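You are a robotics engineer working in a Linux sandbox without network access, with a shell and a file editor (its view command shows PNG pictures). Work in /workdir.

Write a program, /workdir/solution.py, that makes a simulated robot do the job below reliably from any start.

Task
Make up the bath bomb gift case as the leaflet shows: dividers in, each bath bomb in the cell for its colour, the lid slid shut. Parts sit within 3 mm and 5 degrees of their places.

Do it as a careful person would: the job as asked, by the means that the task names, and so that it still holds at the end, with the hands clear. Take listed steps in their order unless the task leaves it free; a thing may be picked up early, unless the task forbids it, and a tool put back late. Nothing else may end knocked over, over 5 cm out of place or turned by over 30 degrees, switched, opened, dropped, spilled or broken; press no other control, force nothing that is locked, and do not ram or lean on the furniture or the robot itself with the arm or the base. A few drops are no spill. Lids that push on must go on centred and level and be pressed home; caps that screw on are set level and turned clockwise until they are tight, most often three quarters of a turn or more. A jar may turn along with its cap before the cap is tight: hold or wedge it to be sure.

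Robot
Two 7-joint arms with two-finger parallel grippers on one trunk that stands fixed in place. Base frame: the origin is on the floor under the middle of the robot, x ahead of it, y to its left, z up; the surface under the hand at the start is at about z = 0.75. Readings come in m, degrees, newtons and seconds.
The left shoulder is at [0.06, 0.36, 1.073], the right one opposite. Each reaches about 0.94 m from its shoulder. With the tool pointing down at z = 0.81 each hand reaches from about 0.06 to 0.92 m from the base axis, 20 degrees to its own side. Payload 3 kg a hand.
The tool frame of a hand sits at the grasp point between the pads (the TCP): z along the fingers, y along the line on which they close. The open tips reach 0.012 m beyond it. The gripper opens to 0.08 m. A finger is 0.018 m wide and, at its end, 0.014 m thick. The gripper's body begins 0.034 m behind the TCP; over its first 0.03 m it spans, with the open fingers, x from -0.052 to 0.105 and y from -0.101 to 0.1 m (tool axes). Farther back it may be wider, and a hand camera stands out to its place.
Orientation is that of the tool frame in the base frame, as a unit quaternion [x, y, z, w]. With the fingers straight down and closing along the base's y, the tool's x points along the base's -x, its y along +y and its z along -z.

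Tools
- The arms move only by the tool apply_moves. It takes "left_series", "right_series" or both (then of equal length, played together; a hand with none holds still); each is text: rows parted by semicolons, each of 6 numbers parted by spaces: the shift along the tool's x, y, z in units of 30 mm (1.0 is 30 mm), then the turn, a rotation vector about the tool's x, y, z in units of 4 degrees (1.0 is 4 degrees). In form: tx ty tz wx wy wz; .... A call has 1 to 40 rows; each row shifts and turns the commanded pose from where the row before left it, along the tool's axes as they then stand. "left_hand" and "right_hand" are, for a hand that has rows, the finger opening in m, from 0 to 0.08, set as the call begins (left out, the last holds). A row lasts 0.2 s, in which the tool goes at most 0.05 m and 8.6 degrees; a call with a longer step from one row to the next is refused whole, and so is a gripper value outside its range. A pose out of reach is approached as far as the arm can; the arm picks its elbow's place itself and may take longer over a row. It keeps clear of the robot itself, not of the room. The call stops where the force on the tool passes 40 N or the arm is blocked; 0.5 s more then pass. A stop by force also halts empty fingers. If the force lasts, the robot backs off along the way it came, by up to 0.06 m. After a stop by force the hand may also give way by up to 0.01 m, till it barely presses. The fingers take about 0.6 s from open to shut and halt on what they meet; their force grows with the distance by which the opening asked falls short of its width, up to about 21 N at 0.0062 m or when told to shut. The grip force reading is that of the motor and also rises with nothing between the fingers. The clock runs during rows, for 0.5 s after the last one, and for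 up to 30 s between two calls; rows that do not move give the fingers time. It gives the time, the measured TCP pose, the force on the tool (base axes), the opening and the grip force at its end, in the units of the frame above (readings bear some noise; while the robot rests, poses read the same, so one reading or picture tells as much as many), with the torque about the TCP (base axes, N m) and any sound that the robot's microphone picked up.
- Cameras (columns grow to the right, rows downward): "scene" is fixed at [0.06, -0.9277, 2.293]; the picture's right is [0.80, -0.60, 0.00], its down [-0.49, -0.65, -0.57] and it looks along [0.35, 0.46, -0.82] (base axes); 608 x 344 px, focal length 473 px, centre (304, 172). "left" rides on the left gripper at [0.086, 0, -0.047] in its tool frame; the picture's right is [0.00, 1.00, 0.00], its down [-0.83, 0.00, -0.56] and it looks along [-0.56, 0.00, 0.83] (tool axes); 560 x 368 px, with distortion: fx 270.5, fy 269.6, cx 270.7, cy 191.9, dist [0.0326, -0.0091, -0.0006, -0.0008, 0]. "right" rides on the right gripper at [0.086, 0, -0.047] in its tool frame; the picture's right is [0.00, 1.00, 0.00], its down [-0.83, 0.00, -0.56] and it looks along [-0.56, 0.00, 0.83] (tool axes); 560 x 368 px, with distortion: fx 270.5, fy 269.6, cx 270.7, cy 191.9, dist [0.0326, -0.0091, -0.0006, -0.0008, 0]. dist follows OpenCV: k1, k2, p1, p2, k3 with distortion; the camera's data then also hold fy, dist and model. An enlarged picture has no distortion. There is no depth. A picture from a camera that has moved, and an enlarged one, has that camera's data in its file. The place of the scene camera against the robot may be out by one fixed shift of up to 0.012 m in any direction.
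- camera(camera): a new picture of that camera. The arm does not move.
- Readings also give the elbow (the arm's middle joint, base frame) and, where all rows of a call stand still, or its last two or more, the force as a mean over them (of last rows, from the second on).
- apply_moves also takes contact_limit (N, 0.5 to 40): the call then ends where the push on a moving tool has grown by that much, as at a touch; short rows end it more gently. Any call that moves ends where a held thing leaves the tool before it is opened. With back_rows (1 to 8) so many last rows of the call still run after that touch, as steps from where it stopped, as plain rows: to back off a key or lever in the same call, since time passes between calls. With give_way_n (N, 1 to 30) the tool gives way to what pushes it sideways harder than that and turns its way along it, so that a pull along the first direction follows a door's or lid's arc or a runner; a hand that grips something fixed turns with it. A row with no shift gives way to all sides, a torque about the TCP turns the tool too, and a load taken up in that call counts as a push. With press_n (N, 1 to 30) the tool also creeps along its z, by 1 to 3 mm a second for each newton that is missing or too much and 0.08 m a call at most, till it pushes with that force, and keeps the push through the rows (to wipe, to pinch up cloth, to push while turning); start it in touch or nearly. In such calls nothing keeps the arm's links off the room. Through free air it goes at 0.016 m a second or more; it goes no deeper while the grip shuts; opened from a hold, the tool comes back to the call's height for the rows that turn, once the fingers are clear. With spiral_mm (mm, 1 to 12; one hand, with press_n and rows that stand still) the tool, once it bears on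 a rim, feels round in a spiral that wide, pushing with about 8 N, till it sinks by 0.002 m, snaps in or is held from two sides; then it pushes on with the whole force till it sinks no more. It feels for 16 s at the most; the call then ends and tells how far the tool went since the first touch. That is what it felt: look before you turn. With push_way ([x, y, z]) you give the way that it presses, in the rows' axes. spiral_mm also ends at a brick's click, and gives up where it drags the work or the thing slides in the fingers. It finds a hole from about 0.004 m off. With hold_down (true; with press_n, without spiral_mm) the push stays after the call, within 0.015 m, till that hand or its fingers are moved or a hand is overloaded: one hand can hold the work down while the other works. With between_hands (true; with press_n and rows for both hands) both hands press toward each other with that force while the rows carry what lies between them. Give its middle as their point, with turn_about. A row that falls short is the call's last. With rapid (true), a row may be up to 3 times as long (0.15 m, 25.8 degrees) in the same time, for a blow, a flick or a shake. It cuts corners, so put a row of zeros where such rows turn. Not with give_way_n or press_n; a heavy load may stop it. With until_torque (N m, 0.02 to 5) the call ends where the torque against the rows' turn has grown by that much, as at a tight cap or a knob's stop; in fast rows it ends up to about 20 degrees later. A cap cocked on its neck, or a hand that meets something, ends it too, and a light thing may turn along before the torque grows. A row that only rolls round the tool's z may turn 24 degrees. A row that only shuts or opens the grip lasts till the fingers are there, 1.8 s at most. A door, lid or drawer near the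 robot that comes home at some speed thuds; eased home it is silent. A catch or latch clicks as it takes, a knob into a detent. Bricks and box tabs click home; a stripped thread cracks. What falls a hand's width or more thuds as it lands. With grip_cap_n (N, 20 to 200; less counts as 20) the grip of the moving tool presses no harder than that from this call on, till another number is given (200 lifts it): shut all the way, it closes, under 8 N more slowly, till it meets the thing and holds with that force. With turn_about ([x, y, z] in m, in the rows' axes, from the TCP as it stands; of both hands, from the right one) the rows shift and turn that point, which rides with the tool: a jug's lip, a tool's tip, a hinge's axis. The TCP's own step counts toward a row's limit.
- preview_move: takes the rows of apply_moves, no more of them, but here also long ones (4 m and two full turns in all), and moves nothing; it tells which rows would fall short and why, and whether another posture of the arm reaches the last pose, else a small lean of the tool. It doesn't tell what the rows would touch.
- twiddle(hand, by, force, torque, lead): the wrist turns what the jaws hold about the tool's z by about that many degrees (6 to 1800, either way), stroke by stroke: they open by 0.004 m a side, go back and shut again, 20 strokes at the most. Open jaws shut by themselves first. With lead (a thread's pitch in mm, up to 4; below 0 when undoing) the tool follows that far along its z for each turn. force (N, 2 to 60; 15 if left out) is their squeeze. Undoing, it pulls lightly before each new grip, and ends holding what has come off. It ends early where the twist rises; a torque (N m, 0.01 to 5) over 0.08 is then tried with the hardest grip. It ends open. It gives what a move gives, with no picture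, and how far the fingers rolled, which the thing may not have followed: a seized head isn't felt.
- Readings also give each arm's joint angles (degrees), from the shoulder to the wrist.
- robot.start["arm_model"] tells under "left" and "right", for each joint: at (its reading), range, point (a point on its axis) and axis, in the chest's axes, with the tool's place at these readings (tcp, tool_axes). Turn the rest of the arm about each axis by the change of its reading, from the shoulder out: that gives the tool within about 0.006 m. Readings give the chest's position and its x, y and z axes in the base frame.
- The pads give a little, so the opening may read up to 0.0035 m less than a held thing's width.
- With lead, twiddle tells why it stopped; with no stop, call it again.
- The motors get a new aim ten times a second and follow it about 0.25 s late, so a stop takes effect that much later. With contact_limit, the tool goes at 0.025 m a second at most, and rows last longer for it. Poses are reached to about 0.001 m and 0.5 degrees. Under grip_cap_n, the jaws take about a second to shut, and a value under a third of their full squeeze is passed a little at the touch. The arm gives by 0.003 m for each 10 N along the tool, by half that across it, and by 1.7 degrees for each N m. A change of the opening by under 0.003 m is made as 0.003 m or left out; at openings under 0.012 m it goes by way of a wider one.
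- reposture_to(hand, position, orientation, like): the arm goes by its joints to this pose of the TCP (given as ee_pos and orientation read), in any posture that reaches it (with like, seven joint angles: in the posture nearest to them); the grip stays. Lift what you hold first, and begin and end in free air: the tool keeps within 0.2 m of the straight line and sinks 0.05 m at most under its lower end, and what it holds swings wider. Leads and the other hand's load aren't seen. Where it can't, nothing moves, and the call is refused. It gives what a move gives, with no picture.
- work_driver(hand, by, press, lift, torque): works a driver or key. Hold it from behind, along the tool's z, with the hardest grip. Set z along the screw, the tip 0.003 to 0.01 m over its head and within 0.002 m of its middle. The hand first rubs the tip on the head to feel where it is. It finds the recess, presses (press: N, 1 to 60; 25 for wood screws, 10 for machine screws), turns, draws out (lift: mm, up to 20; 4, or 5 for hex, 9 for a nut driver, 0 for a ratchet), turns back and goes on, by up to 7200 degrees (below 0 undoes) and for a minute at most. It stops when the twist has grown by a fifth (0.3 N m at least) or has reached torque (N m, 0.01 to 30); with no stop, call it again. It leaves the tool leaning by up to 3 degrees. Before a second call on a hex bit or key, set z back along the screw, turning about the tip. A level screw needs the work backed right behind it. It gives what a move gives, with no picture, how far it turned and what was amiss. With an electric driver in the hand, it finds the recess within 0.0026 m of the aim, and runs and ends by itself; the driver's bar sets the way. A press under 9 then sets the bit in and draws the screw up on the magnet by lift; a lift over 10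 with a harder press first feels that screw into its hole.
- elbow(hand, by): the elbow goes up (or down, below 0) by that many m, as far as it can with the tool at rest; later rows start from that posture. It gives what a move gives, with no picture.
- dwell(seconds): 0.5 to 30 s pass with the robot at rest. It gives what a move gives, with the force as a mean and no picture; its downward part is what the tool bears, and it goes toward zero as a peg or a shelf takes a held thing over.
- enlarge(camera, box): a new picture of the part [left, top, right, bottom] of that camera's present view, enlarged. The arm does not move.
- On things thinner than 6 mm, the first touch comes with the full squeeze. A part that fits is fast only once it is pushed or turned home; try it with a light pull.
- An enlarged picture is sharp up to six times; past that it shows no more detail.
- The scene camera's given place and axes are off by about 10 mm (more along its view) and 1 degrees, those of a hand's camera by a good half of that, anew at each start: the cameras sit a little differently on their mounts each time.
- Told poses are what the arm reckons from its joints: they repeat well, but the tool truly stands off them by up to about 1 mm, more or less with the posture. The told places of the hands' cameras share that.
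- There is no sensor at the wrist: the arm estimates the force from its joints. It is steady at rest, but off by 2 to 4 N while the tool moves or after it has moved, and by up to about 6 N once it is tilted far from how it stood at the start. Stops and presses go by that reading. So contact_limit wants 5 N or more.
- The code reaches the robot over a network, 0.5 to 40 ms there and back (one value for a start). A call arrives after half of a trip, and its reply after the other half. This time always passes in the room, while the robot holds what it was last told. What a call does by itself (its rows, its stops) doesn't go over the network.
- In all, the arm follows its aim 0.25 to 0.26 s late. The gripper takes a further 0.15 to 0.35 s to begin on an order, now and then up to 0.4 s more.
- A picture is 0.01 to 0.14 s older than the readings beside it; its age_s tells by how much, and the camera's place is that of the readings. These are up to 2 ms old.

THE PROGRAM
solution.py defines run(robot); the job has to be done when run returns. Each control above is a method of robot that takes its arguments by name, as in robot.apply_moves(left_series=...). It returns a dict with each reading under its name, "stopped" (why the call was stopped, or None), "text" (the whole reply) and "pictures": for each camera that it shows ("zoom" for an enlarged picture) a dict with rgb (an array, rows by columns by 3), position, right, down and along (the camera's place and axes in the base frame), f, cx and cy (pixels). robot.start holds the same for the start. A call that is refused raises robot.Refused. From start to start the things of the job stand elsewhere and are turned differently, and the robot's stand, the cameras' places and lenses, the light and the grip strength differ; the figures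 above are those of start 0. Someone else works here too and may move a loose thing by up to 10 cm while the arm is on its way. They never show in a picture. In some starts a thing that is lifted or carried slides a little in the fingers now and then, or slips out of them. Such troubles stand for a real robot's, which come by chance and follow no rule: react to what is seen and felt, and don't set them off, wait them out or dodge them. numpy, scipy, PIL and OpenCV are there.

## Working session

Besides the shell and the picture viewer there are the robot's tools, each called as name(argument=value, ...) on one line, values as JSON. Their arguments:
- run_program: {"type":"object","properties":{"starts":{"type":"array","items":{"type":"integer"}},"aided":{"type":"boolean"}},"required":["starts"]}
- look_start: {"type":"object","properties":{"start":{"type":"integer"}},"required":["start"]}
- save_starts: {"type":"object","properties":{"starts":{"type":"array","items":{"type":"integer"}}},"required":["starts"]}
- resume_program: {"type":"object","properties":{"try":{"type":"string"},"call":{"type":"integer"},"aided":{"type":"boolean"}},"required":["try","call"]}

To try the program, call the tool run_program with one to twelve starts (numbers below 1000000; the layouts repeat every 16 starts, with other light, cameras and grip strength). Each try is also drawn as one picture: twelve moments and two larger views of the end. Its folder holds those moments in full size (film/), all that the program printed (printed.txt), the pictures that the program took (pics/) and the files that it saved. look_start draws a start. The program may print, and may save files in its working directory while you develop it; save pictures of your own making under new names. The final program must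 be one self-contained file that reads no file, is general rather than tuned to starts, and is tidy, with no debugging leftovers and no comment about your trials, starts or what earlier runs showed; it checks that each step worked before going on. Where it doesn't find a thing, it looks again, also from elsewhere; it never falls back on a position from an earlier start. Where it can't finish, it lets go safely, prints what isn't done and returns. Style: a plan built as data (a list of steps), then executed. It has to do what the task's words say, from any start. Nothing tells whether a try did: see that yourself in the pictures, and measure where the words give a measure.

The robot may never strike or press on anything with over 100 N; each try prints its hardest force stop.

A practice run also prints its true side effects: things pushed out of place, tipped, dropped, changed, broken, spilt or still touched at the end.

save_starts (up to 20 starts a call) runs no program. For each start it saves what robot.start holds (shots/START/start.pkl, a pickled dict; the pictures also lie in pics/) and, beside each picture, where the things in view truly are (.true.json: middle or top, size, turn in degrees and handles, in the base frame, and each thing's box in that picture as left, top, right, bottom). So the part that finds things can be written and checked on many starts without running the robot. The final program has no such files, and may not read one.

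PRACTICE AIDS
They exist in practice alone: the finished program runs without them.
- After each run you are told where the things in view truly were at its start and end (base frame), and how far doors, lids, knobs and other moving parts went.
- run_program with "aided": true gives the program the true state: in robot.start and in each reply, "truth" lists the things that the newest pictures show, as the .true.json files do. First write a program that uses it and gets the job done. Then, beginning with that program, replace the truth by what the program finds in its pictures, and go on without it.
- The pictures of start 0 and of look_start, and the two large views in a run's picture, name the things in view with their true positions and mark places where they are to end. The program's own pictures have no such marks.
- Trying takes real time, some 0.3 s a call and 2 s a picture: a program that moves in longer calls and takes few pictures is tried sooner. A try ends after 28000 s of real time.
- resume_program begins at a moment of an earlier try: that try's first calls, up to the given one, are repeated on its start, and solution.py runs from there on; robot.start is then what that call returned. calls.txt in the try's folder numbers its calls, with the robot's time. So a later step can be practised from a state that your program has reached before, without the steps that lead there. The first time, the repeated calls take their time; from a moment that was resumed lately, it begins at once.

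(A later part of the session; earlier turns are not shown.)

```bash
cd /workdir; wc -l src/*; cat src/p0_base.py
```

```text
   88 src/dev_tail.py
  185 src/p0_base.py
  230 src/p1_vision.py
  165 src/p2_arm.py
  576 src/p3_job.py
   49 src/p4_plan.py
 1293 total
"""Make up the bath bomb gift case: dividers in, bombs in their cells, lid slid shut.

Lengths are in mm and angles in degrees. A pose is a 4x4 matrix. A thing's own frame has
X away from the robot, Y to the left (toward the open end of the case) and Z up.
"""
import cv2
import numpy as np
from numpy.linalg import inv, norm
from scipy.spatial.transform import Rotation


# ---------------------------------------------------------------- poses

def nudge(x=0.0, y=0.0, z=0.0, rx=0.0, ry=0.0, rz=0.0):
    """The pose with this shift and this rotation vector."""
    pose = np.eye(4)
    pose[:3, :3] = Rotation.from_rotvec([rx, ry, rz], degrees=True).as_matrix()
    pose[:3, 3] = x, y, z
    return pose


def gap(a, b):
    """The shift and rotation vector that lead from pose a to pose b, in a's axes."""
    step = inv(a) @ b
    return np.r_[step[:3, 3], Rotation.from_matrix(step[:3, :3]).as_rotvec(degrees=True)]


def carry(pose, points):
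    return np.asarray(points, float) @ pose[:3, :3].T + pose[:3, 3]


def heading(pose):
    return np.degrees(np.arctan2(-pose[0, 1], pose[1, 1]))


def raised(pose, by):
    return nudge(z=by) @ pose


def down(x, y, z, yaw=0.0):
    """A tool pose with the fingers straight down; at yaw 0 they close along Y."""
    return nudge(x, y, z, rz=yaw) @ nudge(ry=180)


# ---------------------------------------------------------------- the kit

TABLE = 750.0
BOTH = (1, -1)
FLOOR, LINER, LEDGE, RIM = 5.0, 35.0, 53.0, 63.0
SLOT_X, SLOT_Y, SLOT_WIDTH = 28.25, 31.25, 5.2
CELL_X, CELL_Y = 56.5, 62.5
DIVIDER_HEIGHT = 32.0
BOMB_RADIUS = 22.5
HANDLE_Y = 94.5
WOOD = np.array([1.26, 1.0, 0.64])
COLOURS = {"pink": (349, 17, 0.18), "blue": (201, 13, 0.18), "yellow": (55, 14, 0.42)}  # hue, spread, saturation
CELLS = {"pink": ((1, 0), (-1, 1), (0, -1)),  # as the leaflet shows them, in steps along X and Y from the middle
         "blue": ((0, 0), (1, 1), (-1, -1)),
         "yellow": ((0, 1), (-1, 0), (1, -1))}
FILLING = [(colour, cell) for colour, cells in CELLS.items() for cell in cells]


class Shape:
    """A thing as solid boxes, which hide, and straight edges, which are fitted to pictures.

    An edge is its two ends and the way to its lighter side, if that is known; the tint is the mix of
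    colours in which that side is lighter. The outline, made of level edges, serves to search by.
    """

    def __init__(self, boxes, outline, details, tint):
        self.boxes = np.sort(np.array(boxes, float), axis=1)
        self.outline = np.array(outline, float)
        self.tint = np.array(tint, np.float32)
        samples = []
        for a, b, lit in np.array(outline + details, float):
            count = max(2, int(norm(b - a) / 3.5))
            samples += [(a + (b - a) * (k + 0.5) / count, (b - a) / count, lit) for k in range(count)]
        self.points, self.along, self.lit = np.array(samples).transpose(1, 0, 2)


def along_x(x0, x1, y, z, lit=0):
    return (x0, y, z), (x1, y, z), (0, lit, 0)


def along_y(x, y0, y1, z, lit=0):
    return (x, y0, z), (x, y1, z), (lit, 0, 0)


def upright(x, y, z0, z1, lit=(0, 0, 0)):
    return (x, y, z0), (x, y, z1), lit


def case_shape(dividers):
    """The case with none, some or all four of its dividers in."""
    boxes = [((-94, -103, 0), (94, -99, RIM))]
    outline = [along_x(-92, 92, -103, RIM, 1), along_x(-84, 84, -99, RIM, -1),
               along_x(-85, 85, 103, LEDGE, -1), along_x(-84, 84, 95, LEDGE, 1)]
    details = [along_x(-84, 84, -95, LEDGE, -1)]
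    for s in BOTH:
        boxes += [((s * 86, -103, 0), (s * 94, 103, LEDGE)), ((s * 90, -103, 0), (s * 94, 103, RIM)),
                  ((s * 86, -103, 58.3), (s * 94, 85, RIM)), ((-94, s * 95, 0), (94, s * 103, LEDGE)),
                  ((s * 83, -95, 0), (s * 86, 95, LINER - 2)), ((-86, s * 92, 0), (86, s * 95, LINER - 2))]
        outline += [along_y(s * 94, -101, 101, RIM, -s), along_y(s * 86, -97, 83, RIM, s)]
        details += [along_y(s * 90, 87, 101, RIM, s)]
        details += [upright(s * 94, t * 103, 3, LEDGE) for t in BOTH]
        if not dividers:
            for a, b in ((-80, -34), (-22, 22), (34, 80)):
                details += [along_x(a, b, s * 92, LINER - 0.3, s), along_y(s * 83, a * 1.1, b * 1.1, LINER - 0.3, s)]
            for t in BOTH:
                for u in BOTH:
                    details += [upright(s * 83, t * SLOT_Y + u * SLOT_WIDTH / 2, 8, LINER - 2, (0, u, 0)),
                                upright(t * SLOT_X + u * SLOT_WIDTH / 2, s * 92, 8, LINER - 2, (u, 0, 0))]
        if dividers == 4:
            top = FLOOR + DIVIDER_HEIGHT
            boxes += [((s * SLOT_X - 2, -95, 0), (s * SLOT_X + 2, 95, top)),
                      ((-86, s * SLOT_Y - 2, 0), (86, s * SLOT_Y + 2, top))]
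            for a, b in ((-80, -34), (-22, 22), (34, 80)):
                outline += [along_y(s * SLOT_X + t * 2, a * 1.1, b * 1.1, top, -t) for t in BOTH]
                outline += [along_x(a, b, s * SLOT_Y + t * 2, top, -t) for t in BOTH]
    return Shape(boxes, outline, details, PALE)


def divider_shape(half, notches_up):
    """A divider that stands along Y, with its origin in the middle of its top."""
    notch, low, high = (SLOT_Y, -15, -2) if notches_up else (SLOT_X, -30, -17)
    runs = ((2 - half, -36), (-26.5, 26.5), (36, half - 2)) if notches_up else ((2 - half, half - 2),)
    outline = [along_y(s * 2, a, b, 0, -s) for s in BOTH for a, b in runs]
    details = []
    for s in BOTH:
        details += [along_x(-1.6, 1.6, s * y, z)
                    for y, z in ((half - 1.2, 0), (half, -1.2), (half, 1.2 - DIVIDER_HEIGHT))]
        details += [along_y(s * 2, a, b, -DIVIDER_HEIGHT, -s) for a, b in ((-54, -34), (-22, 22), (34, 54))]
        for t in BOTH:
            details += [upright(s * 2, t * half, top - 7, top, (0, -t, 0)) for top in (-2, -9, -16, -23)]
            details += [upright(s * 2, t * notch + u * SLOT_WIDTH / 2, low, high, (0, u, 0)) for u in BOTH]
    shape = Shape([((-2, -half, -DIVIDER_HEIGHT), (2, half, 0))], outline, details, WARM)
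    shape.half = half
    shape.hold = down(0, half - 73, -14, -90)  # off the middle, so that the camera sees the near end
    return shape


def bomb_shape(eye, in_cell=False):
    """The contour of a bomb about its middle, as seen from the eye.

    In a cell it is seen from above, where its belt adds to it, and it is lighter than its ground.
    """
    radius = BOMB_RADIUS + 0.4 * in_cell
    near = radius ** 2 / norm(eye)
    facing = Rotation.align_vectors([eye], [(0, 0, 1)])[0]
    ring = facing.apply([carry(nudge(rz=angle), (np.sqrt(radius ** 2 - near ** 2), 0, near))
                         for angle in range(0, 360, 12)])
    edges = [(a, b, -(a + b) / 2 / radius * in_cell) for a, b in zip(ring, np.roll(ring, 1, axis=0))]
    return Shape([((-1, -1, -1), (1, 1, 1))], [], edges, (0.33, 0.33, 0.33))


def lid_shape():
    """The handle and the gold frame of the clear lid, about the middle of its underside."""
    outline = [along_x(-82, 82, HANDLE_Y + s * 6, 20, -s) for s in BOTH]
    outline += [along_y(s * 84, HANDLE_Y - 5, HANDLE_Y + 5, 20, -s) for s in BOTH]
    outline += [along_y(s * 80 + t * 0.9, -93, 84, 4, -t) for s in BOTH for t in BOTH]
    outline += [along_x(-76, 76, -97.1 + t * 0.9, 4, -t) for t in BOTH]
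    details = [upright(s * 84, HANDLE_Y + t * 6, 6, 18) for s in BOTH for t in BOTH]
    return Shape([((-84, HANDLE_Y - 6, 4), (84, HANDLE_Y + 6, 20))], outline, details, WARM)


def tray_shape():
    """The rim of the dark tray that holds the dividers and the lid."""
    outline = [along_y(s * 160.5, -112, 112, 18, s) for s in BOTH] + [along_x(-147, 147, s * 125, 18, s) for s in BOTH]
    return Shape([((-160, -125, 0), (160, 125, 4))], outline, [], REDDISH)


PALE, WARM, REDDISH = (0.1, 0.4, 0.5), (1, 0, -0.3), (1, 0, -0.8)
CASES = [case_shape(dividers) for dividers in range(5)]
LONG, SHORT = divider_shape(94.3, True), divider_shape(85.3, False)
DIVIDERS = {  # the shape, where along X its holder is on the tray, and its seat in the case
    "far long": (LONG, 56, nudge(SLOT_X, 0, FLOOR + DIVIDER_HEIGHT)),
    "near long": (LONG, 84, nudge(-SLOT_X, 0, FLOOR + DIVIDER_HEIGHT)),
    "right short": (SHORT, 112, nudge(0, -SLOT_Y, FLOOR + DIVIDER_HEIGHT, rz=90)),
    "left short": (SHORT, 140, nudge(0, SLOT_Y, FLOOR + DIVIDER_HEIGHT, rz=90))}
LID, TRAY = lid_shape(), tray_shape()
LID_ON_TRAY = nudge(-60, 1.5, 22)
BOMB_BOX = np.array([((-21, -21, -21), (21, 21, 21))])
HAND_BOXES = np.array([((-32, -101, -200), (32, 101, -34)), ((0, -35, -200), (105, 35, -34)),
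                       ((-12, -25, -40), (12, 25, 12))])
```

```bash
cd /workdir; cat src/p2_arm.py
```

```text
# ---------------------------------------------------------------- moving

TRAVEL = TABLE + 110
CARRY = 140
LOOSE = 99


class Stuck(Exception):
    """A step that could not be done."""


class Arm:
    def __init__(self, robot, side, readings):
        self.robot, self.side, self.readings = robot, side, readings
        self.eye, self.balance = np.eye(4), np.ones(3)
        self.calibrated, self.gripped, self.taken_at = False, None, None
        start = robot.start
        joint = np.array(start["arm_model"][side]["point"][1]) @ np.array(start["chest axes"])
        self.shoulder = 1000 * (joint + start["chest position"])
        self.lens = start["pictures"][side]
        self.mount = inv(self.pose) @ camera_pose(self.lens)
        self.rest_pose = down(450, np.sign(self.shoulder[1]) * 430, TABLE + 330)

    @property
    def pose(self):
        pose = nudge(*1000 * np.array(self.readings[self.side + "_ee_pos"]))
        pose[:3, :3] = Rotation.from_quat(self.readings[self.side + "_orientation"]).as_matrix()
        return pose

    @property
    def opening(self):
        return 1000 * self.readings[self.side + "_opening"]

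    def reaches(self, pose):
        """Whether the wrist stays near enough to the shoulder."""
        flange = carry(pose, (0, 0, -207)) - self.shoulder
        along = flange @ pose[:3, 2]
        return np.hypot(norm(flange - along * pose[:3, 2]) - 88, along) < 708

    def leaning(self, pose, limit, about):
        """The pose, leant outward about a point as little as reach needs, and by limit at the most."""
        x, y = (about - self.shoulder)[:2] / norm((about - self.shoulder)[:2])
        for angle in range(limit + 1):
            leant = nudge(*about, angle * y, -angle * x) @ nudge(*-about) @ pose
            if self.reaches(leant):
                break
        return leant

    def send(self, steps, opening=None, **options):
        """Play steps (shift and turn in tool axes). True if they ran to their end."""
        if opening is not None:
            options[self.side + "_hand"] = opening / 1000
        rows = [" ".join("%.5f" % value for value in np.divide(step, (30, 30, 30, 4, 4, 4))) for step in steps]
        for first in range(0, len(rows), 40):
            reply = self.robot.apply_moves(**{self.side + "_series": ";".join(rows[first:first + 40])}, **options)
            self.readings.update(reply)
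            log_move(self, steps, opening, options, reply)  #DEV
            if reply["stopped"]:
                return False
        return True

    def steps(self, poses, pace=35.0):
        """Steps of at most pace mm that lead from the present pose straight through these."""
        steps, at = [], self.pose
        for goal in poses:
            whole = gap(at, goal)
            count = int(max(norm(whole[:3]) / pace, norm(whole[3:]) / min(7.0, pace / 4))) + 1
            for k in range(count):
                back = nudge(0, 0, 0, *(-k / count * whole[3:]))
                steps.append(np.r_[carry(back, whole[:3] / count), whole[3:] / count])
            at = goal
        return steps

    def move(self, *poses, opening=None, pace=35.0, **options):
        return self.send(self.steps(poses, pace) + [np.zeros(6)], opening, **options)

    def travel(self, goal, opening=None, pace=35.0):
        """Go to the goal over the top of everything on the table."""
        here = self.pose
        poses = [raised(pose, TRAVEL - pose[2, 3]) for pose in (here, goal) if pose[2, 3] < TRAVEL - 5]
        if not self.move(*poses, goal, opening=opening, pace=pace) or norm(gap(self.pose, goal)[:3]) > 15:
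            raise Stuck("the %s arm did not get where it was sent" % self.side)

    def align(self, goal, tolerance):
        """Bring the tool to a pose close by, to within a tolerance along and about each of its axes.

        The motors round off very short steps, so the tool swings out and comes back, each time by
        another length, until it lands well.
        """
        for length in (3.0, 4.1, 2.6, 3.6, 4.6, 2.8, 3.3, 4.3, 2.4, 3.8, 3.1, 4.8):
            miss = gap(self.view().tool, goal)
            note("      align", miss.round(2))  #DEV
            axes = abs(miss) > tolerance
            if not axes.any():
                return
            swing = axes * length * (1, 1, 1, 0.45, 0.45, 0.45)
            step = axes * miss * np.where(abs(miss) > (0.8, 0.8, 0.8, 0.4, 0.4, 0.4), 0.9, 0.5)
            self.send([gap(np.eye(4), nudge(*step) @ inv(nudge(*swing))), np.zeros(6), swing] + [np.zeros(6)] * 2)

    def advance(self, depth, pace=5.0, **options):
        """Go along the fingers only."""
        count = int(abs(depth) / pace) + 1
        return self.send([(0, 0, depth / count, 0, 0, 0)] * count + [np.zeros(6)], **options)

    def touch_down(self, goal):
        if not self.move(goal, contact_limit=15):
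            raise Stuck("the %s hand met something on its way down" % self.side)

    def take(self, what, least, most):
        """Shut the fingers on something that is between least and most wide."""
        self.send([np.zeros(6)] * 5, 0)
        self.gripped, self.taken_at = self.opening, self.pose
        if not least < self.opening < most:
            self.release()
            raise Stuck(what + " was missed")

    def lift(self, height):
        if not self.advance(self.pose[2, 3] - TABLE - height, pace=12):
            raise Stuck("the load did not come up")

    def check_load(self):
        """The pads sink in further once less of the load lies between them."""
        if self.opening < self.gripped - 0.15:
            raise Stuck("the load slid in the fingers")

    def release(self, wider=7.5, back=40):
        self.send([np.zeros(6)] * 4, min(self.gripped + wider, 80))
        self.taken_at = None
        self.advance(-back, pace=15)

    def put_back(self):
        """Set down what the hand holds where it was taken, and let go."""
        if self.taken_at is None:
            return
        if self.opening > 1.5 and norm(gap(self.pose, self.taken_at)[:3]) > 5:
            above = self.taken_at @ nudge(z=-60)
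            self.move(raised(self.pose, TABLE + CARRY - self.pose[2, 3]), pace=10)
            self.move(raised(above, TABLE + CARRY - above[2, 3]), above, pace=25)
            self.align(above, (1, 0.25, LOOSE, 0.3, 0.5, 0.12))
            self.advance(gap(self.pose, self.taken_at)[2], contact_limit=12)
        self.release()

    def view(self, points=None):
        """An enlarged picture that takes in these points, or else the camera's whole view."""
        size = np.array(self.lens["rgb"].shape[1::-1])
        low, high = np.zeros(2), size
        if points is not None:
            local = carry(inv(self.pose @ self.mount @ self.eye), points)
            pixels = self.lens["f"] * local[:, :2] / np.maximum(local[:, 2:], 1) + (self.lens["cx"], self.lens["cy"])
            low = np.clip(pixels.min(0) - 8, 0, size - 40)
            high = np.clip(pixels.max(0) + 8, low + 40, size)
        reply = self.robot.enlarge(camera=self.side, box=[int(value) for value in (*low, *high)])
        return View(reply["pictures"]["zoom"], self)

    def look(self, target, distance, yaw, pitch, opening=None):
        """Aim the camera at the target from this far, pitch being its angle from straight down."""
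        target = np.asarray(target, float)
        camera = nudge(*target, rz=yaw) @ nudge(ry=180 - pitch) @ nudge(z=-distance, rz=90)
        self.travel(self.leaning(camera @ inv(self.mount), 40, target), opening)

    def park(self):
        if norm(gap(self.pose, self.rest_pose)[:3]) > 10:
            self.travel(self.rest_pose)
```

```bash
cd /workdir; cat src/p3_job.py
```

```text
# ---------------------------------------------------------------- the job

EYE_PLAY = (12, 12, 12, 1, 1, 1)
IN_HAND = (3, 3, 1, 2, 1, 1)
ANY_HEIGHT = range(-15, 16, 3)
FOUND = 0.55  # the least share of its edges by which a thing counts as seen
TRAY_PLAY = 41  # how far from its place the tray may be left
LID_OUT = 195.5  # the lid's front edge then lies on the ledge, just short of the lips
DEEPEST = TABLE + RIM - 31  # any lower, the body of the gripper would meet the rim


def box_corners(pose, x, y, heights):
    return carry(pose, [(s * x, t * y, z) for s in BOTH for t in BOTH for z in heights])


def on_table(pose):
    return nudge(*pose[:2, 3], TABLE, rz=heading(pose))


class Job:
    def __init__(self, robot):
        readings = dict(robot.start)
        self.left, self.right = Arm(robot, "left", readings), Arm(robot, "right", readings)
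        self.refused = robot.Refused
        self.case = self.case_home = self.tray = self.tray_home = None
        self.tray_known = self.lid_on = False
        self.dividers = []
        self.bombs = []
        self.missed_holds = []

    @property
    def case_shape(self):
        return CASES[len(self.dividers)]

    def use(self, side):
        """This arm, with the other one out of its way."""
        arm, other = (self.left, self.right) if side == "left" else (self.right, self.left)
        other.park()
        return arm

    def let_go(self):
        for arm in (self.left, self.right):
            arm.put_back()

    def stand_clear(self):
        for arm in (self.left, self.right):
            arm.park()

    def look_again(self):
        """Forget where the loose things were, and find the case anew."""
        self.tray_known, self.bombs = False, []
        self.find_case()
        if self.left.calibrated and not self.lid_on and not self.workable(self.case):
            self.bring_case()

    # ---- the case

    def find_case(self):
        arm = self.use("left")
        for x, y in ((500, 100), (500, -50), (600, 200), (400, 100)):
            arm.travel(down(x, y, TABLE + 370), opening=80)
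            guess = nudge(x + 200, y - 100, TABLE)
            view = arm.view(box_corners(guess, 200, 280, (0, RIM)))
            pose, support = locate(view, self.case_shape, guess, 220, 25, FREE)
            log("find_case", pose, support, [view], self.case_shape)  #DEV
            if support > FOUND:
                self.case = on_table(pose)
                self.case_home = self.case if self.case_home is None else self.case_home
                return
        raise Stuck("the case was not found")

    def calibrate(self, side, looks):
        """Work out how the hand's camera sits on its mount, from views of the case from several sides."""
        arm = self.use(side)
        arm.eye, self.case = np.eye(4), on_table(self.case)
        corners = box_corners(np.eye(4), 90, 100, (LEDGE,))
        views, seen = [], []
        for yaw, pitch, aside in looks:
            arm.look(carry(self.case, (0, 0, 45)) + carry(nudge(rz=yaw), (0, aside, 0)), 270, yaw, pitch, opening=80)
            view = arm.view(box_corners(self.case, 115, 125, (20, RIM)))
            pose, support = locate(view, self.case_shape, self.case, 40, 3, FREE, ANY_HEIGHT)
            log("cal", pose, support, [view], self.case_shape)  #DEV
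            if support < FOUND:
                raise Stuck("the case is not where it was")
            views.append(view)
            seen.append(carry(inv(view.camera) @ pose, corners))

        def misses(x):
            placed = carry(self.case @ nudge(x[0], x[1], rz=x[2]), corners)
            return np.ravel([carry(view.told @ nudge(*x[3:]), points) - placed for view, points in zip(views, seen)])

        x = np.zeros(9)
        for tolerance in (100, 3, 1):
            x = solve(misses, x, (50, 50, 10) + EYE_PLAY, tolerance)
        miss = abs(misses(x)).max()
        if miss > 4:
            raise Stuck("the views of the case disagree")
        self.case = self.case @ nudge(x[0], x[1], rz=x[2])
        arm.eye, arm.calibrated = nudge(*x[3:]), True
        log("calibrated %s eye %s miss %.1f" % (side, gap(np.eye(4), arm.eye).round(2), miss), self.case)  #DEV
        arm.balance = balance(views, self.case)

    def see_case(self, arm, blockers=()):
        """Bring the case's pose up to date from where the hand is."""
        view = arm.view(box_corners(self.case, 100, 110, (20, RIM)))
        own = view.blockers + list(blockers)
        view.blockers = own + [(nudge(*centre), BOMB_BOX) for _, centre in self.bombs]
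        pose, support = refine(view, self.case_shape, self.case)
        moved = locate(view, self.case_shape, self.case, 12, 3)
        if moved[1] > support + 0.06:
            pose, support = moved
        log("see_case", pose, support, [view], self.case_shape)  #DEV
        if support < FOUND:
            raise Stuck("the case is not where it was")
        self.case = pose
        view.blockers = own + [(pose, self.case_shape.boxes)]
        view.blockers += [(pose @ seat, shape.boxes) for shape, seat in self.dividers]
        return view

    def workable(self, case):
        left = [raised(case @ seat @ shape.hold, z) for shape, _, seat in DIVIDERS.values() for z in (9, 115)]
        right = [self.right.leaning(case @ down(CELL_X, y, z), lean, carry(case, (CELL_X, y, z)))
                 for y, z, lean in ((CELL_Y, 65, 8), (CELL_Y, 110, 8), (0, 50, 4))]
        return all(map(self.left.reaches, left)) and all(map(self.right.reaches, right))

    def bring_case(self):
        """Draw the case toward the robot by its end wall until both hands reach into it."""
        if self.workable(self.case) and abs(heading(self.case)) < 8:
            return
        arm = self.use("left")
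        holds = [down(x, 99, LEDGE - 1) @ nudge(ry=-lean) for x, lean in ((-28, 0), (-55, 0), (-55, 10))]
        hold = next((hold for hold in holds if arm.reaches(self.case @ hold)), holds[-1])
        arm.travel(raised(self.case @ hold, 110), opening=30)
        self.see_case(arm)
        goal = nudge(*self.case[:3, 3])
        while not self.workable(nudge(x=4) @ goal):
            goal = nudge(x=-2) @ goal
        arm.move(raised(self.case @ hold, 25))
        arm.touch_down(self.case @ hold)
        arm.take("the wall of the case", 5, 13)
        arm.move(goal @ hold, pace=8)
        arm.release()
        self.case = goal
        arm.travel(raised(self.case @ hold, 110))
        self.see_case(arm)
        if not self.workable(self.case):
            raise Stuck("the case is still out of reach")

    # ---- the tray with the dividers and the lid

    def find_tray(self):
        arm = self.use("left")
        middle = nudge(-35, 270) @ self.case_home if self.tray is None else self.tray
        for x, y in ((0, 0), (90, 0), (-90, 0), (0, 100), (0, -100)):
            pose = nudge(middle[0, 3] + x, middle[1, 3] + y, TABLE)
            for reach, turn in ((130, 20), (15, 3)):
                arm.look(pose[:3, 3], 400, 0, 22, opening=80)
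                view = arm.view(box_corners(pose, 170 + reach, 135 + reach, (18,)))
                pose, support = locate(view, TRAY, pose, reach, turn, FLAT, count=1)
                log("tray", pose, support, [view], TRAY)  #DEV
            if support > 0.6:
                self.tray, self.tray_known = pose, True
                return
        raise Stuck("the tray with the dividers and the lid was not found")

    @property
    def tray_drawn(self):
        """How much nearer to the robot the tray stands than it did at first."""
        return self.tray_home[0, 3] - self.tray[0, 3]

    def pull_tray(self, shape, pose):
        """Draw the tray by this divider until the hand reaches the last one and stays clear of the leaflet.

        True if that was needed.
        """
        arm = self.left
        by = max(0, 35 - self.tray_drawn)
        while not arm.reaches(nudge(x=-by) @ self.tray @ down(148, 12, 36)):
            by += 2
        if by > 6:
            self.take_divider(shape, pose)
            arm.move(nudge(x=-by) @ arm.pose, pace=8)
            arm.release()
            self.tray = nudge(x=-by) @ self.tray
        return by > 6

    def push_tray_back(self):
        arm = self.use("left")
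        if not self.tray_known:
            self.find_tray()
        if self.tray_drawn < TRAY_PLAY:
            return
        hold, push = self.tray @ down(-159, 0, 23, -90), nudge(x=self.tray_drawn - 10)
        arm.travel(raised(hold, 30), opening=36)
        arm.touch_down(hold)
        arm.take("the rim of the tray", 1, 16)
        arm.move(push @ hold, pace=8)
        arm.release()
        self.tray = push @ self.tray
        self.find_tray()
        if self.tray_drawn > TRAY_PLAY:
            raise Stuck("the tray did not go back")

    # ---- dividers

    def divider_in_tray(self, shape, holder):
        """The pose of the divider in this holder, or None if the holder is empty."""
        arm = self.left
        guess = self.tray @ nudge(holder, 0, 36)
        arm.travel(raised(guess @ nudge(-50, 15) @ shape.hold, 84), opening=11)
        view = arm.view(box_corners(guess, 15, shape.half + 12, (0, -DIVIDER_HEIGHT)))
        poses = [guess @ nudge(x, y, rz=yaw)
                 for x in range(-6, 7) for y in range(-6, 7) for yaw in (-1, -0.5, 0, 0.5, 1)]
        pose, support = sweep(view, shape, poses, LEVEL)
        log("divider %s" % gap(guess, pose).round(1), pose, support, [view], shape)  #DEV
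        if support < FOUND:
            return None
        self.tray = on_table(pose @ nudge(-holder, gap(pose, guess)[1]))
        self.tray_home = self.tray if self.tray_home is None else self.tray_home
        return pose

    def divider_in_case(self, shape, seat):
        """By how much each end of the divider stands proud of its seat."""
        arm = self.left
        arm.look(carry(self.case @ seat, (0, 0, 0)), 220, -45, 30, opening=0)
        view = self.see_case(arm)
        seat = self.case @ seat
        poses = [seat @ nudge(z=(a + b) / 2, rx=np.degrees((a - b) / 2 / shape.half))
                 for a in np.arange(0, 30, 1.5) for b in np.arange(0, 30, 1.5)]
        pose, support = sweep(view, shape, poses, (0.5, 3, 2, 1, 0.3, 0.3))
        rises = carry(inv(seat) @ pose, [(0, s * shape.half, 0) for s in BOTH])[:, 2]
        log("in case %s" % rises.round(1), pose, support, [view], shape)  #DEV
        if support < FOUND:
            raise Stuck("the divider is seen neither in its holder nor in its slots")
        return rises

    def take_divider(self, shape, pose):
        """Grip the divider where it stands. Gives its pose in the hand."""
        arm = self.left
        by_rim = gap(self.tray, pose)[0] > 130
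        hold = pose @ nudge(x=-1.0 * by_rim) @ shape.hold
        arm.travel(raised(hold, 30), opening=11)
        arm.align(raised(hold, 30), (1, 0.4, 1, 0.6, 0.3, 0.5))
        if by_rim:  # the far finger only passes the rim of the tray when it lies close to the divider
            arm.advance(gap(arm.pose, hold)[2] - 11, contact_limit=15)
            arm.send([np.zeros(6)] * 5, 5)
        arm.advance(gap(arm.pose, hold)[2], pace=4, contact_limit=12)
        arm.take("the divider", 2, 6)
        offset = gap(arm.view().tool @ inv(shape.hold), pose)
        return inv(shape.hold) @ nudge(*offset * (0, 1, 1, 1, 0, 0))  # the pads centre it and set it straight

    def divider_in_hand(self, shape, held):
        """The divider's pose in the hand, put right sideways by the hand's own camera."""
        arm = self.left
        view = arm.view(carry(arm.pose @ held, [(s * 12, y, 0) for s in BOTH for y in (shape.half + 8, 25)]))
        pose, support = refine(view, shape, view.tool @ held, (1, 0.05, 0.05, 0.02, 0.1, 0.5), (1.5, 1, 0.5))
        log("held %s" % gap(inv(shape.hold), inv(view.tool) @ pose).round(2), pose, support, [view], shape)  #DEV
        return inv(view.tool) @ pose

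    def insert_divider(self, shape, held, seat):
        """Lower the divider into its slots, as far as the gripper can go, and let it sink from there."""
        arm = self.left
        over_rim, over_liner = RIM - FLOOR + 6, LINER - FLOOR + 5
        for height in (CARRY - 25, over_rim):
            arm.travel(raised(self.case @ seat @ inv(held), height), pace=25)
            arm.check_load()
            self.see_case(arm, [(arm.pose @ held, shape.boxes * (2, 1.02, 1))])
        goal = self.case @ seat @ inv(held)
        for tolerance, start, end in (((0.3, 0.6, 1, 0.3, 0.25, 0.3), over_rim, goal[2, 3] + over_liner),
                                      ((LOOSE, 0.17, LOOSE, LOOSE, LOOSE, 0.08), over_liner, DEEPEST)):
            arm.align(raised(goal, start), tolerance)
            arm.check_load()
            if not arm.advance(arm.pose[2, 3] - end, pace=3, contact_limit=12):
                raise Stuck("the divider met something on its way down")
        arm.release()

    def seat_divider(self, shape, seat):
        """See that the divider is down in its slots, and press on it with shut fingers while it is not."""
        arm = self.left
        for _ in range(4):
            rises = self.divider_in_case(shape, seat)
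            if rises.max() < 2:
                self.dividers.append((shape, seat))
                return
            top = self.case @ seat @ down(0, np.clip(4 * (rises[0] - rises[1]), -15, 15), 12, -90)
            arm.travel(raised(top, rises.max() + 5))
            arm.advance(rises.max() + 7, pace=3, contact_limit=12)
        raise Stuck("the divider does not go down into its slots")

    def fit_divider(self, shape, holder, seat):
        arm = self.use("left")
        if not self.tray_known:
            self.find_tray()
        pose = self.divider_in_tray(shape, holder)
        if pose is not None and self.pull_tray(shape, pose):
            pose = self.divider_in_tray(shape, holder)
        if pose is not None:
            held = self.take_divider(shape, pose)
            arm.lift(CARRY)
            self.insert_divider(shape, self.divider_in_hand(shape, held), seat)
        self.seat_divider(shape, seat)

    # ---- bombs

    def over_case(self, centre):
        return (abs(carry(inv(self.case), centre)[:2]) < (94, 103)).all()

    def cell_of(self, centre):
        x, y, z = carry(inv(self.case), centre)
        if self.over_case(centre) and z < LINER + 5:
            return round(x / CELL_X), round(y / CELL_Y)
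        return None

    def see_cells(self):
        """Bring the list of bombs up to date for those in the case, looking twice unless all are seen."""
        arm = self.use("right")
        self.bombs = [bomb for bomb in self.bombs if not self.over_case(bomb[1])]
        for distance, yaw in ((240, 0), (270, 30)):
            arm.look(carry(self.case, (0, 0, LINER)), distance, yaw, 10, opening=80)
            view = self.see_case(arm)
            self.bombs += [(colour, centre) for colour, centre in bombs_in(view)
                           if self.over_case(centre) and all(norm(centre - other) > 30 for _, other in self.bombs)]
            log("cells %s" % [(c[0], self.cell_of(p)) for c, p in self.bombs], None, None, [view], [p for _, p in self.bombs])  #DEV
            if self.full:
                break
        return view

    def spare_bombs(self, colour):
        """Bombs of this colour that are not in a cell of theirs: those seen before, then those of new looks."""
        for look in (None, ("right", 20, -310), ("right", -120, -100), ("right", 60, -520), ("left", 0, 250),
                     ("right", 130, -150), ("right", -150, -600), ("left", -120, 450)):
            if look:
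                arm = self.use(look[0])
                arm.look((self.case[0, 3] + look[1], self.case[1, 3] + look[2], TABLE), 420, 0, 25, opening=80)
                view = arm.view()
                seen = [bomb for bomb in bombs_in(view) if not self.over_case(bomb[1]) and bomb[1][0] < 1000]
                log("bombs %s" % [(c[0], p.round().tolist()) for c, p in seen], None, None, [view], [p for _, p in seen])  #DEV
                self.bombs = seen + [bomb for bomb in self.bombs if self.over_case(bomb[1])]
            spare = [centre for kind, centre in self.bombs
                     if kind == colour and self.cell_of(centre) not in CELLS[colour]]
            yield from sorted(spare, key=lambda centre: norm(centre - self.case[:3, 3]))

    def bomb_hold(self, arm, centre):
        """The pose and the opening for a grip that is low and little turned, with the hand clear of the rest."""
        others = np.array([other for _, other in self.bombs if norm(other - centre) > 30] + [np.zeros(3)])
        hand = [(x, s * y, z) for s in BOTH for x in (-10, 0, 10) for y, z in ((29, 12), (43, 12), (43, -6), (53, -20))]
        hand += [(x, y, -34) for x in range(-30, 106, 15) for y in range(-100, 101, 20) if x < 35 or abs(y) < 35]
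        choices = []
        for yaw in range(-90, 91, 5):
            for above in (2, 10, 18):
                hold = arm.leaning(down(*centre[:2], max(centre[2] + above, TABLE + 32), yaw), 25, centre)
                points = carry(hold, hand)
                room = min(norm(points[:, None] - others, axis=2).min() - BOMB_RADIUS,
                           (abs(carry(inv(self.case), points)) - (94, 103, RIM)).max(1).min())
                missed = sum(norm(gap(hold, other)) < 25 for other in self.missed_holds)
                choices.append((min(room, 4) - 0.02 * abs(yaw) - 0.3 * above - 5 * missed, hold))
        return max(choices, key=lambda choice: choice[0])[1], 58

    def take_bomb(self, colour, centres):
        """Grip the first of these bombs that a close look bears out. Gives the arm and the bomb's middle in hand."""
        for centre in centres:
            far = self.right.leaning(down(*centre), 20, centre)
            arm = self.use("right" if self.right.reaches(far) else "left")
            hold, opening = self.bomb_hold(arm, centre)
            arm.travel(hold @ nudge(z=-80), opening)
            view = arm.view(box_corners(nudge(*centre), 45, 45, (0,)))
            near = [seen for kind, seen in bombs_in(view, centre[2]) if kind == colour and norm(seen - centre) < 25]
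            self.bombs = [bomb for bomb in self.bombs if norm(bomb[1] - centre) > 20]
            if not near:
                log("bomb missing", None, None, [view], [centre])  #DEV
                continue
            centre, support = fit_bomb(view, near, radii=(2, 1.5, 1))
            log("bomb", nudge(*centre), support, [view], [centre])  #DEV
            hold, opening = self.bomb_hold(arm, centre)
            self.missed_holds.append(hold)
            arm.move(hold @ nudge(z=-38), opening=opening)
            if not arm.advance(gap(arm.pose, hold)[2], contact_limit=15):
                raise Stuck("the hand met something on its way to the bomb")
            arm.take("the bomb", 30, 48)
            self.missed_holds.pop()
            return arm, carry(inv(arm.pose), centre) * (1, 0, 1)
        raise Stuck("no %s bomb was found" % colour)

    def set_bomb(self, arm, held, colour, cell):
        """Let the bomb go over the middle of the cell, as low as the walls allow."""
        x, y = cell[0] * CELL_X, cell[1] * CELL_Y
        lowest = {0: LINER + 4.5, 1: LEDGE + 2, -1: RIM + 2}[cell[1]]

        def over_cell(tips):
            pose = self.case @ down(x, y, tips + 12) @ nudge(-held[0], -held[1])
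            pose = arm.leaning(pose, 12, carry(pose, held))
            return raised(pose, TABLE + tips - box_corners(pose, 9, 40, (12,))[:, 2].min())

        arm.travel(over_cell(100), pace=25)
        self.see_case(arm, [(arm.pose @ nudge(*held), BOMB_BOX * 1.1)])
        view = arm.view(box_corners(arm.pose @ nudge(*held), 30, 30, (0,)))
        guesses = carry(view.tool, [held + (x, 0, z) for x in (-4, 0, 4) for z in (-3, 1, 5, 9)])
        centre, support = fit_bomb(view, guesses, (3, 3, 3))
        log("in hand %s %s" % (held.round(1), carry(inv(view.tool), centre).round(1)), nudge(*centre), support, [view], [centre])  #DEV
        if support > FOUND:
            held = carry(inv(view.tool), centre)
        if arm.opening > 25:
            above = over_cell(lowest) @ nudge(z=-14)
            arm.move(above, pace=15)
            arm.align(above, (0.6, 0.6, 1.5, 2, 2, 2))
            arm.advance(gap(arm.pose, over_cell(lowest))[2], contact_limit=12)
            note("release", carry(inv(self.case) @ arm.pose, held).round(1) - (x, y, 0))  #DEV
        arm.release(8, 100 - lowest)
        if cell[0] < 0:
            arm.move(nudge(x=40) @ arm.pose)
        view = self.see_case(arm)
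        self.bombs += [bomb for bomb in bombs_in(view) if self.cell_of(bomb[1]) == cell]
        if not self.filled(colour, cell):
            log("not in cell", None, None, [view], [])  #DEV
            raise Stuck("the bomb is not in its cell")

    def filled(self, colour, cell):
        return any(kind == colour and self.cell_of(centre) == cell for kind, centre in self.bombs)

    @property
    def full(self):
        return all(self.filled(colour, cell) for colour, cell in FILLING)

    def place_bomb(self, colour, cell):
        if not self.bombs:
            self.see_cells()
        if not self.filled(colour, cell):
            self.set_bomb(*self.take_bomb(colour, self.spare_bombs(colour)), colour, cell)

    def roll_bomb(self, centre, middle):
        """Roll a bomb to the middle of its cell under the shut fingers; it goes half as far as they do."""
        arm = self.right
        touch = arm.leaning(down(*centre) @ nudge(z=-BOMB_RADIUS - 10), 12, centre)
        arm.travel(touch @ nudge(z=-20), opening=0)
        arm.align(touch @ nudge(z=-20), (1.5, 1.5, 0.7, 2, 2, 2))
        arm.advance(gap(arm.pose, touch)[2], pace=4)
        arm.move(nudge(*2 * (middle - centre)) @ arm.pose, pace=2)
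        arm.advance(-20)

    def centre_bombs(self):
        """See that every cell has its bomb, and roll those that lie off the middle."""
        for tolerance in (1.8, 1.8, 2.1, 2.5):
            view = self.see_cells()
            if not self.full:
                for colour, cell in FILLING:
                    self.place_bomb(colour, cell)
                continue
            middles = [carry(self.case, (x * CELL_X, y * CELL_Y, FLOOR + BOMB_RADIUS)) for _, (x, y) in FILLING]
            around = np.array([(x, y, 0) for x in (-2.5, 0, 2.5) for y in (-4, 0, 4)])
            centres = [fit_bomb(view, middle + around, (10, 10, 0.1), in_cell=True)[0] for middle in middles]
            note("offsets", (np.array(centres) - middles)[:, :2].round(1).tolist())  #DEV
            off = [(centre, middle) for centre, middle in zip(centres, middles) if norm(centre - middle) > tolerance]
            if not off:
                return
            for centre, middle in off:
                self.roll_bomb(centre, middle)
        raise Stuck("the bombs do not all lie in the middle of their cells")

    # ---- the lid

    def lid_at(self, out, rise=0.0):
        """The lid's pose when it is slid out this far."""
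        return self.case @ nudge(0, out + 1.5, LEDGE + rise)

    def find_lid(self):
        arm = self.use("left")
        guess = self.tray @ LID_ON_TRAY
        for distance, reach, turn, play, rises in ((260, 20, 4, LEVEL, (0,)), (380, 130, 30, FREE, (-22, -8, 0, 14))):
            arm.look(guess[:3, 3], distance, 0, 25, opening=80)
            view = arm.view(box_corners(guess, 90 + reach, 100 + reach, (0, 20)))
            pose, support = locate(view, LID, guess, reach, turn, play, rises)
            log("lid", pose, support, [view], LID)  #DEV
            if support > FOUND:
                return pose
        raise Stuck("the lid was not found")

    def lid_on_case(self):
        """The pose of the lid over the cells: in its grooves, or riding on one rail or on both."""
        arm = self.use("left")
        arm.look(carry(self.case, (0, 0, LEDGE)), 260, 0, 25, opening=80)
        view = self.see_case(arm)
        view.blockers = view.blockers[:1]
        poses = [self.lid_at(out, rise) @ nudge(x, ry=roll) for rise, roll in ((5, 3.2), (0, 0), (5, -3.2), (10, 0))
                 for out in range(-3, 25) for x in range(-3, 4)]
        pose, support = sweep(view, LID, poses, (2, 2, 1, 0.5, 0.5, 1))
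        log("lid shut %s" % gap(self.lid_at(0), pose).round(2), pose, support, [view], LID)  #DEV
        if support < FOUND:
            raise Stuck("the lid is not seen on the case")
        return pose

    def take_lid(self, pose):
        """Grip the lid by its handle. Gives its pose in the hand."""
        arm = self.left
        hold = pose @ down(0, HANDLE_Y, 17.5)
        arm.travel(hold @ nudge(z=-25), opening=28)
        arm.touch_down(hold)
        arm.take("the handle of the lid", 8, 15)
        return inv(arm.pose) @ pose

    def lid_in_hand(self, held):
        """The lid's pose in the left hand, as the right camera sees it before the case's open end."""
        self.left.check_load()
        hand = [(self.left.pose, HAND_BOXES)]
        self.see_case(self.right, hand)
        guess = self.left.pose @ held
        view = self.right.view(box_corners(guess, 95, 105, (-10, 10)))
        view.blockers += hand
        about = nudge(0, HANDLE_Y, 12)
        poses = [guess @ about @ nudge(x, 0, z, rx=sag) @ inv(about)
                 for x in range(-3, 4) for z in range(-2, 3) for sag in np.arange(-4, 4.1, 0.5)]
        pose, support = max(refine(view, LID, guess, IN_HAND), sweep(view, LID, poses, IN_HAND), key=lambda fit: fit[1])
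        log("lid held %s" % gap(guess, pose).round(2), pose, support, [view], LID)  #DEV
        if support < FOUND:
            raise Stuck("the lid is not seen in the hand")
        return inv(self.left.pose) @ pose

    def start_lid(self, held):
        """Lay the lid's front edge on the ledge, swaying so that it drops between the rails, and start it
        under their lips."""
        def nose_down(out, x=0.0, rise=0.0):
            return self.lid_at(out, rise - 0.5) @ nudge(x, rx=0.6) @ inv(held)

        for sway in (3.5, 5):
            zigzag = ((0, 9), (sway, 7), (-sway, 5), (sway, 3), (-sway, 1), (0, 0))
            self.left.move(*[nose_down(LID_OUT, x, rise) for x, rise in zigzag], pace=3)
            self.left.move(nose_down(LID_OUT - 21), pace=4, contact_limit=15)
            lid = self.left.pose @ self.lid_in_hand(held)
            _, y, z = carry(inv(self.case) @ lid, [(s * 89, -100.5, 0) for s in BOTH]).max(0)
            note("front edge", round(y, 1), round(z, 1))  #DEV
            if y < 81 and z < LEDGE + 3.5:
                return
            self.left.move(nose_down(LID_OUT), pace=4)
        raise Stuck("the lid does not go into its grooves")

    def slide_lid(self, held):
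        arm = self.left
        arm.lift(100)
        arm.move(self.lid_at(LID_OUT, 30) @ inv(held), pace=15)
        self.right.look(carry(self.case, (0, 110, LEDGE)), 280, 45, 30, opening=80)
        held = self.lid_in_hand(held)
        arm.move(self.lid_at(LID_OUT, 14) @ inv(held), pace=8)
        held = self.lid_in_hand(held)
        try:
            self.start_lid(held)
            self.right.park()
            home = carry(held, (0, HANDLE_Y, 0))[1] - 3  # along the grooves the pads tell best where the handle is
            arm.move(*[self.lid_at(out, 0.2) @ inv(held) for out in (140, home)], contact_limit=15)
            if gap(self.lid_at(0), arm.pose @ held)[1] > 10:
                raise Stuck("the lid jams in its grooves")
        except Stuck:
            arm.move(self.lid_at(LID_OUT + 5, 0.2) @ inv(held), pace=8)
            self.right.park()
            raise
        arm.release(12)

    def is_shut(self, lid):
        _, y, z = abs(carry(inv(self.lid_at(0)) @ lid, [(s * 89, 0, 0) for s in BOTH])).max(0)
        return y < 2.2 and z < 4

    def shut_lid(self):
        arm = self.left
        if self.lid_on:
            lid = self.lid_on_case()
            if self.is_shut(lid):
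                return
            held = self.take_lid(lid)
            arm.move(self.case @ nudge(y=LID_OUT) @ inv(self.case) @ arm.pose, pace=8)
            arm.taken_at, self.lid_on = self.tray @ LID_ON_TRAY @ inv(held), False
        else:
            held = self.take_lid(self.find_lid())
        self.slide_lid(held)
        self.lid_on = True
        if not self.is_shut(self.lid_on_case()):
            raise Stuck("the lid is not shut")
```

```bash
cd /workdir; cat src/p4_plan.py; cat src/dev_tail.py; cat dev/build.sh
```

```text
# ---------------------------------------------------------------- the plan

TRIES = 5
PLAN = [
    ("find the case", Job.find_case, ()),
    ("calibrate the left camera", Job.calibrate, ("left", ((25, 48, 0), (0, 35, 90), (-30, 15, 0), (-75, 35, -70)))),
    ("bring the case within reach", Job.bring_case, ()),
    ("calibrate the right camera", Job.calibrate, ("right", ((-15, 48, 0), (0, 35, -90), (30, 15, 0), (65, 35, 60)))),
    ("find the tray", Job.find_tray, ()),
    *[("fit the %s divider" % name, Job.fit_divider, divider) for name, divider in DIVIDERS.items()],
    *[("put a %s bomb in cell %s" % place, Job.place_bomb, place) for place in FILLING],
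    ("check all the cells", Job.centre_bombs, ()),
    ("slide the lid shut", Job.shut_lid, ()),
    ("push the tray back", Job.push_tray_back, ()),
]
LEAVING = [
    ("let go", Job.let_go, ()),
    ("take the hands clear", Job.stand_clear, ()),
]


def carry_out(job, name, step, arguments):
    """Do one step; after a mishap let go, look again and have another try. True if it got done."""
    for attempt in range(TRIES):
        note("=====", name)  #DEV
        try:
            if attempt:
                job.let_go()
                job.look_again()
            step(job, *arguments)
            return True
        except (Stuck, job.refused, ValueError, cv2.error) as why:
            print("%s: %s" % (name, why))
            note("STUCK", why)  #DEV
    return False


def run(robot):
    job = Job(robot)
    _ARMS.extend((job.left, job.right))  #DEV
    for number, step in enumerate(PLAN):
        if not carry_out(job, *step):
            print("Not done:", "; ".join(name for name, _, _ in PLAN[number:]))
            break
    for name, step, arguments in LEAVING:
        carry_out(job, name, step, arguments)
    finish(job)  #DEV


# development only
import pickle
_L = open("log.txt", "w", buffering=1)
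_N = [0]
np.set_printoptions(suppress=True, linewidth=200)


def note(*a):
    print(*a, file=_L)


def log(text, pose=None, support=None, views=(), shape=None):
    tag = ""
    for view in views:
        _N[0] += 1
        tag += " #%03d" % _N[0]
        im = view.rgb[..., ::-1].copy()
        if isinstance(shape, Shape):
            w, hit, n, sc, ok = view.edges(shape, pose, 1.0)
            u = view.project(carry(pose, shape.points[w]))[0]
            good = (ok > 0.5) & (norm(u - hit, axis=1) < np.maximum(0.6 * sc, 0.8))
            for p, g in zip(np.round(u).astype(int), good):
                im[p[1]:p[1] + 2, p[0]:p[0] + 2] = (0, 255, 0) if g else (255, 0, 255)
        elif shape is not None:
            for c in shape:
                for p in np.round(view.project(c + bomb_shape(view.camera[:3, 3] - c).points)[0]).astype(int):
                    if p.min() >= 0: im[p[1]:p[1] + 2, p[0]:p[0] + 2] = (0, 255, 0)
        im = im[::-1, ::-1].copy()
        cv2.putText(im, text[:40], (4, 360), 0, 0.45, (0, 255, 255), 1)
        cv2.imwrite("o%03d.jpg" % _N[0], im)
        d = dict(view.__dict__); d.pop("tone"); arm = d.pop("arm")
        pickle.dump(dict(view=d, eye=arm.eye, balance=arm.balance, pose=pose, text=text), open("o%03d.pkl" % _N[0], "wb"))
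    where = "" if pose is None else "%s yaw %.2f" % (pose[:3, 3].round(2), heading(pose))
    note(text, where, "" if support is None else "sup %.2f" % support, tag)


def log_move(arm, steps, opening, options, reply):
    s = arm.side
    note("   mv %s t=%.1f n=%d" % (s[0], reply["t"], len(steps)), arm.pose[:3, 3].round(1), "yaw %.1f" % heading(arm.pose), "F", reply[s + "_wrist_force"],
         "open %.1f" % arm.opening, reply[s + "_grasp_force"], ("STOP " + reply["stopped"][:90]) if reply["stopped"] else "",
         [l[:150] for l in reply["text"].split("\n") if "sound" in l.lower() or "hear" in l.lower() or "short" in l.lower()] or "")


_enl = Arm.view
_seen = {}


def _view(self, points=None):
    class Spy:
        def enlarge(_, **k):
            _.r = robot.enlarge(**k)
            return _.r
    robot, self.robot = self.robot, Spy()
    v = _enl(self, points)
    r, self.robot = self.robot.r, robot
    v.truth = r.get("truth")
    v.held_truth = None
    for arm in _ARMS:
        if arm.readings[arm.side + "_grasp_force"] > 10:
            for t in v.truth or ():
                c = carry(inv(arm.pose), np.array(t["centre"]) * 1e3)
                if norm(c) < (110 if "lid" in t["name"] else 45) and "tray" not in t["name"] and "case" not in t["name"]:
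                    txt = (t["name"], c.round(0).tolist(), t["tilt"])
                    if abs(c[1]) > 20 and "divider" in t["name"]: continue
                    last = _seen.get("last")
                    if last is None or last[0] != txt[0] or norm(np.subtract(last[1], txt[1])) > 2.2 or abs(last[2] - txt[2]) > 1:
                        note("      TRUTH in hand", *txt)
                        _seen["last"] = txt
                    v.held_truth = (c, t["tilt"])
    return v


Arm.view = _view
_ARMS = []


def finish(job):
    pickle.dump(dict(eyes=(job.left.eye, job.right.eye), bal=(job.left.balance, job.right.balance)), open("cal.pkl", "wb"))
    r = job.left.robot.camera(camera="scene")
    if r.get("truth"):
        T = r["truth"]
        c = [t for t in T if "case" in t["name"]][0]
        C = nudge(c["centre"][0] * 1e3, c["centre"][1] * 1e3, TABLE, rz=c["yaw"] + 90)
        for t in T:
            note("END", t["name"], carry(inv(C), np.array(t["centre"]) * 1e3).round(1), t["yaw"], t["tilt"])
    note("end")
#!/bin/bash
# build.sh dev|final [extra files]
cd /workdir
if [ "$1" = final ]; then cat src/p[0-9]_*.py | grep -v '#DEV' > solution.py
else shift; cat src/p[0-9]_*.py src/dev_tail.py "$@" > solution.py; fi
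python3 -c "import ast;ast.parse(open('solution.py').read())" && wc -l solution.py
```

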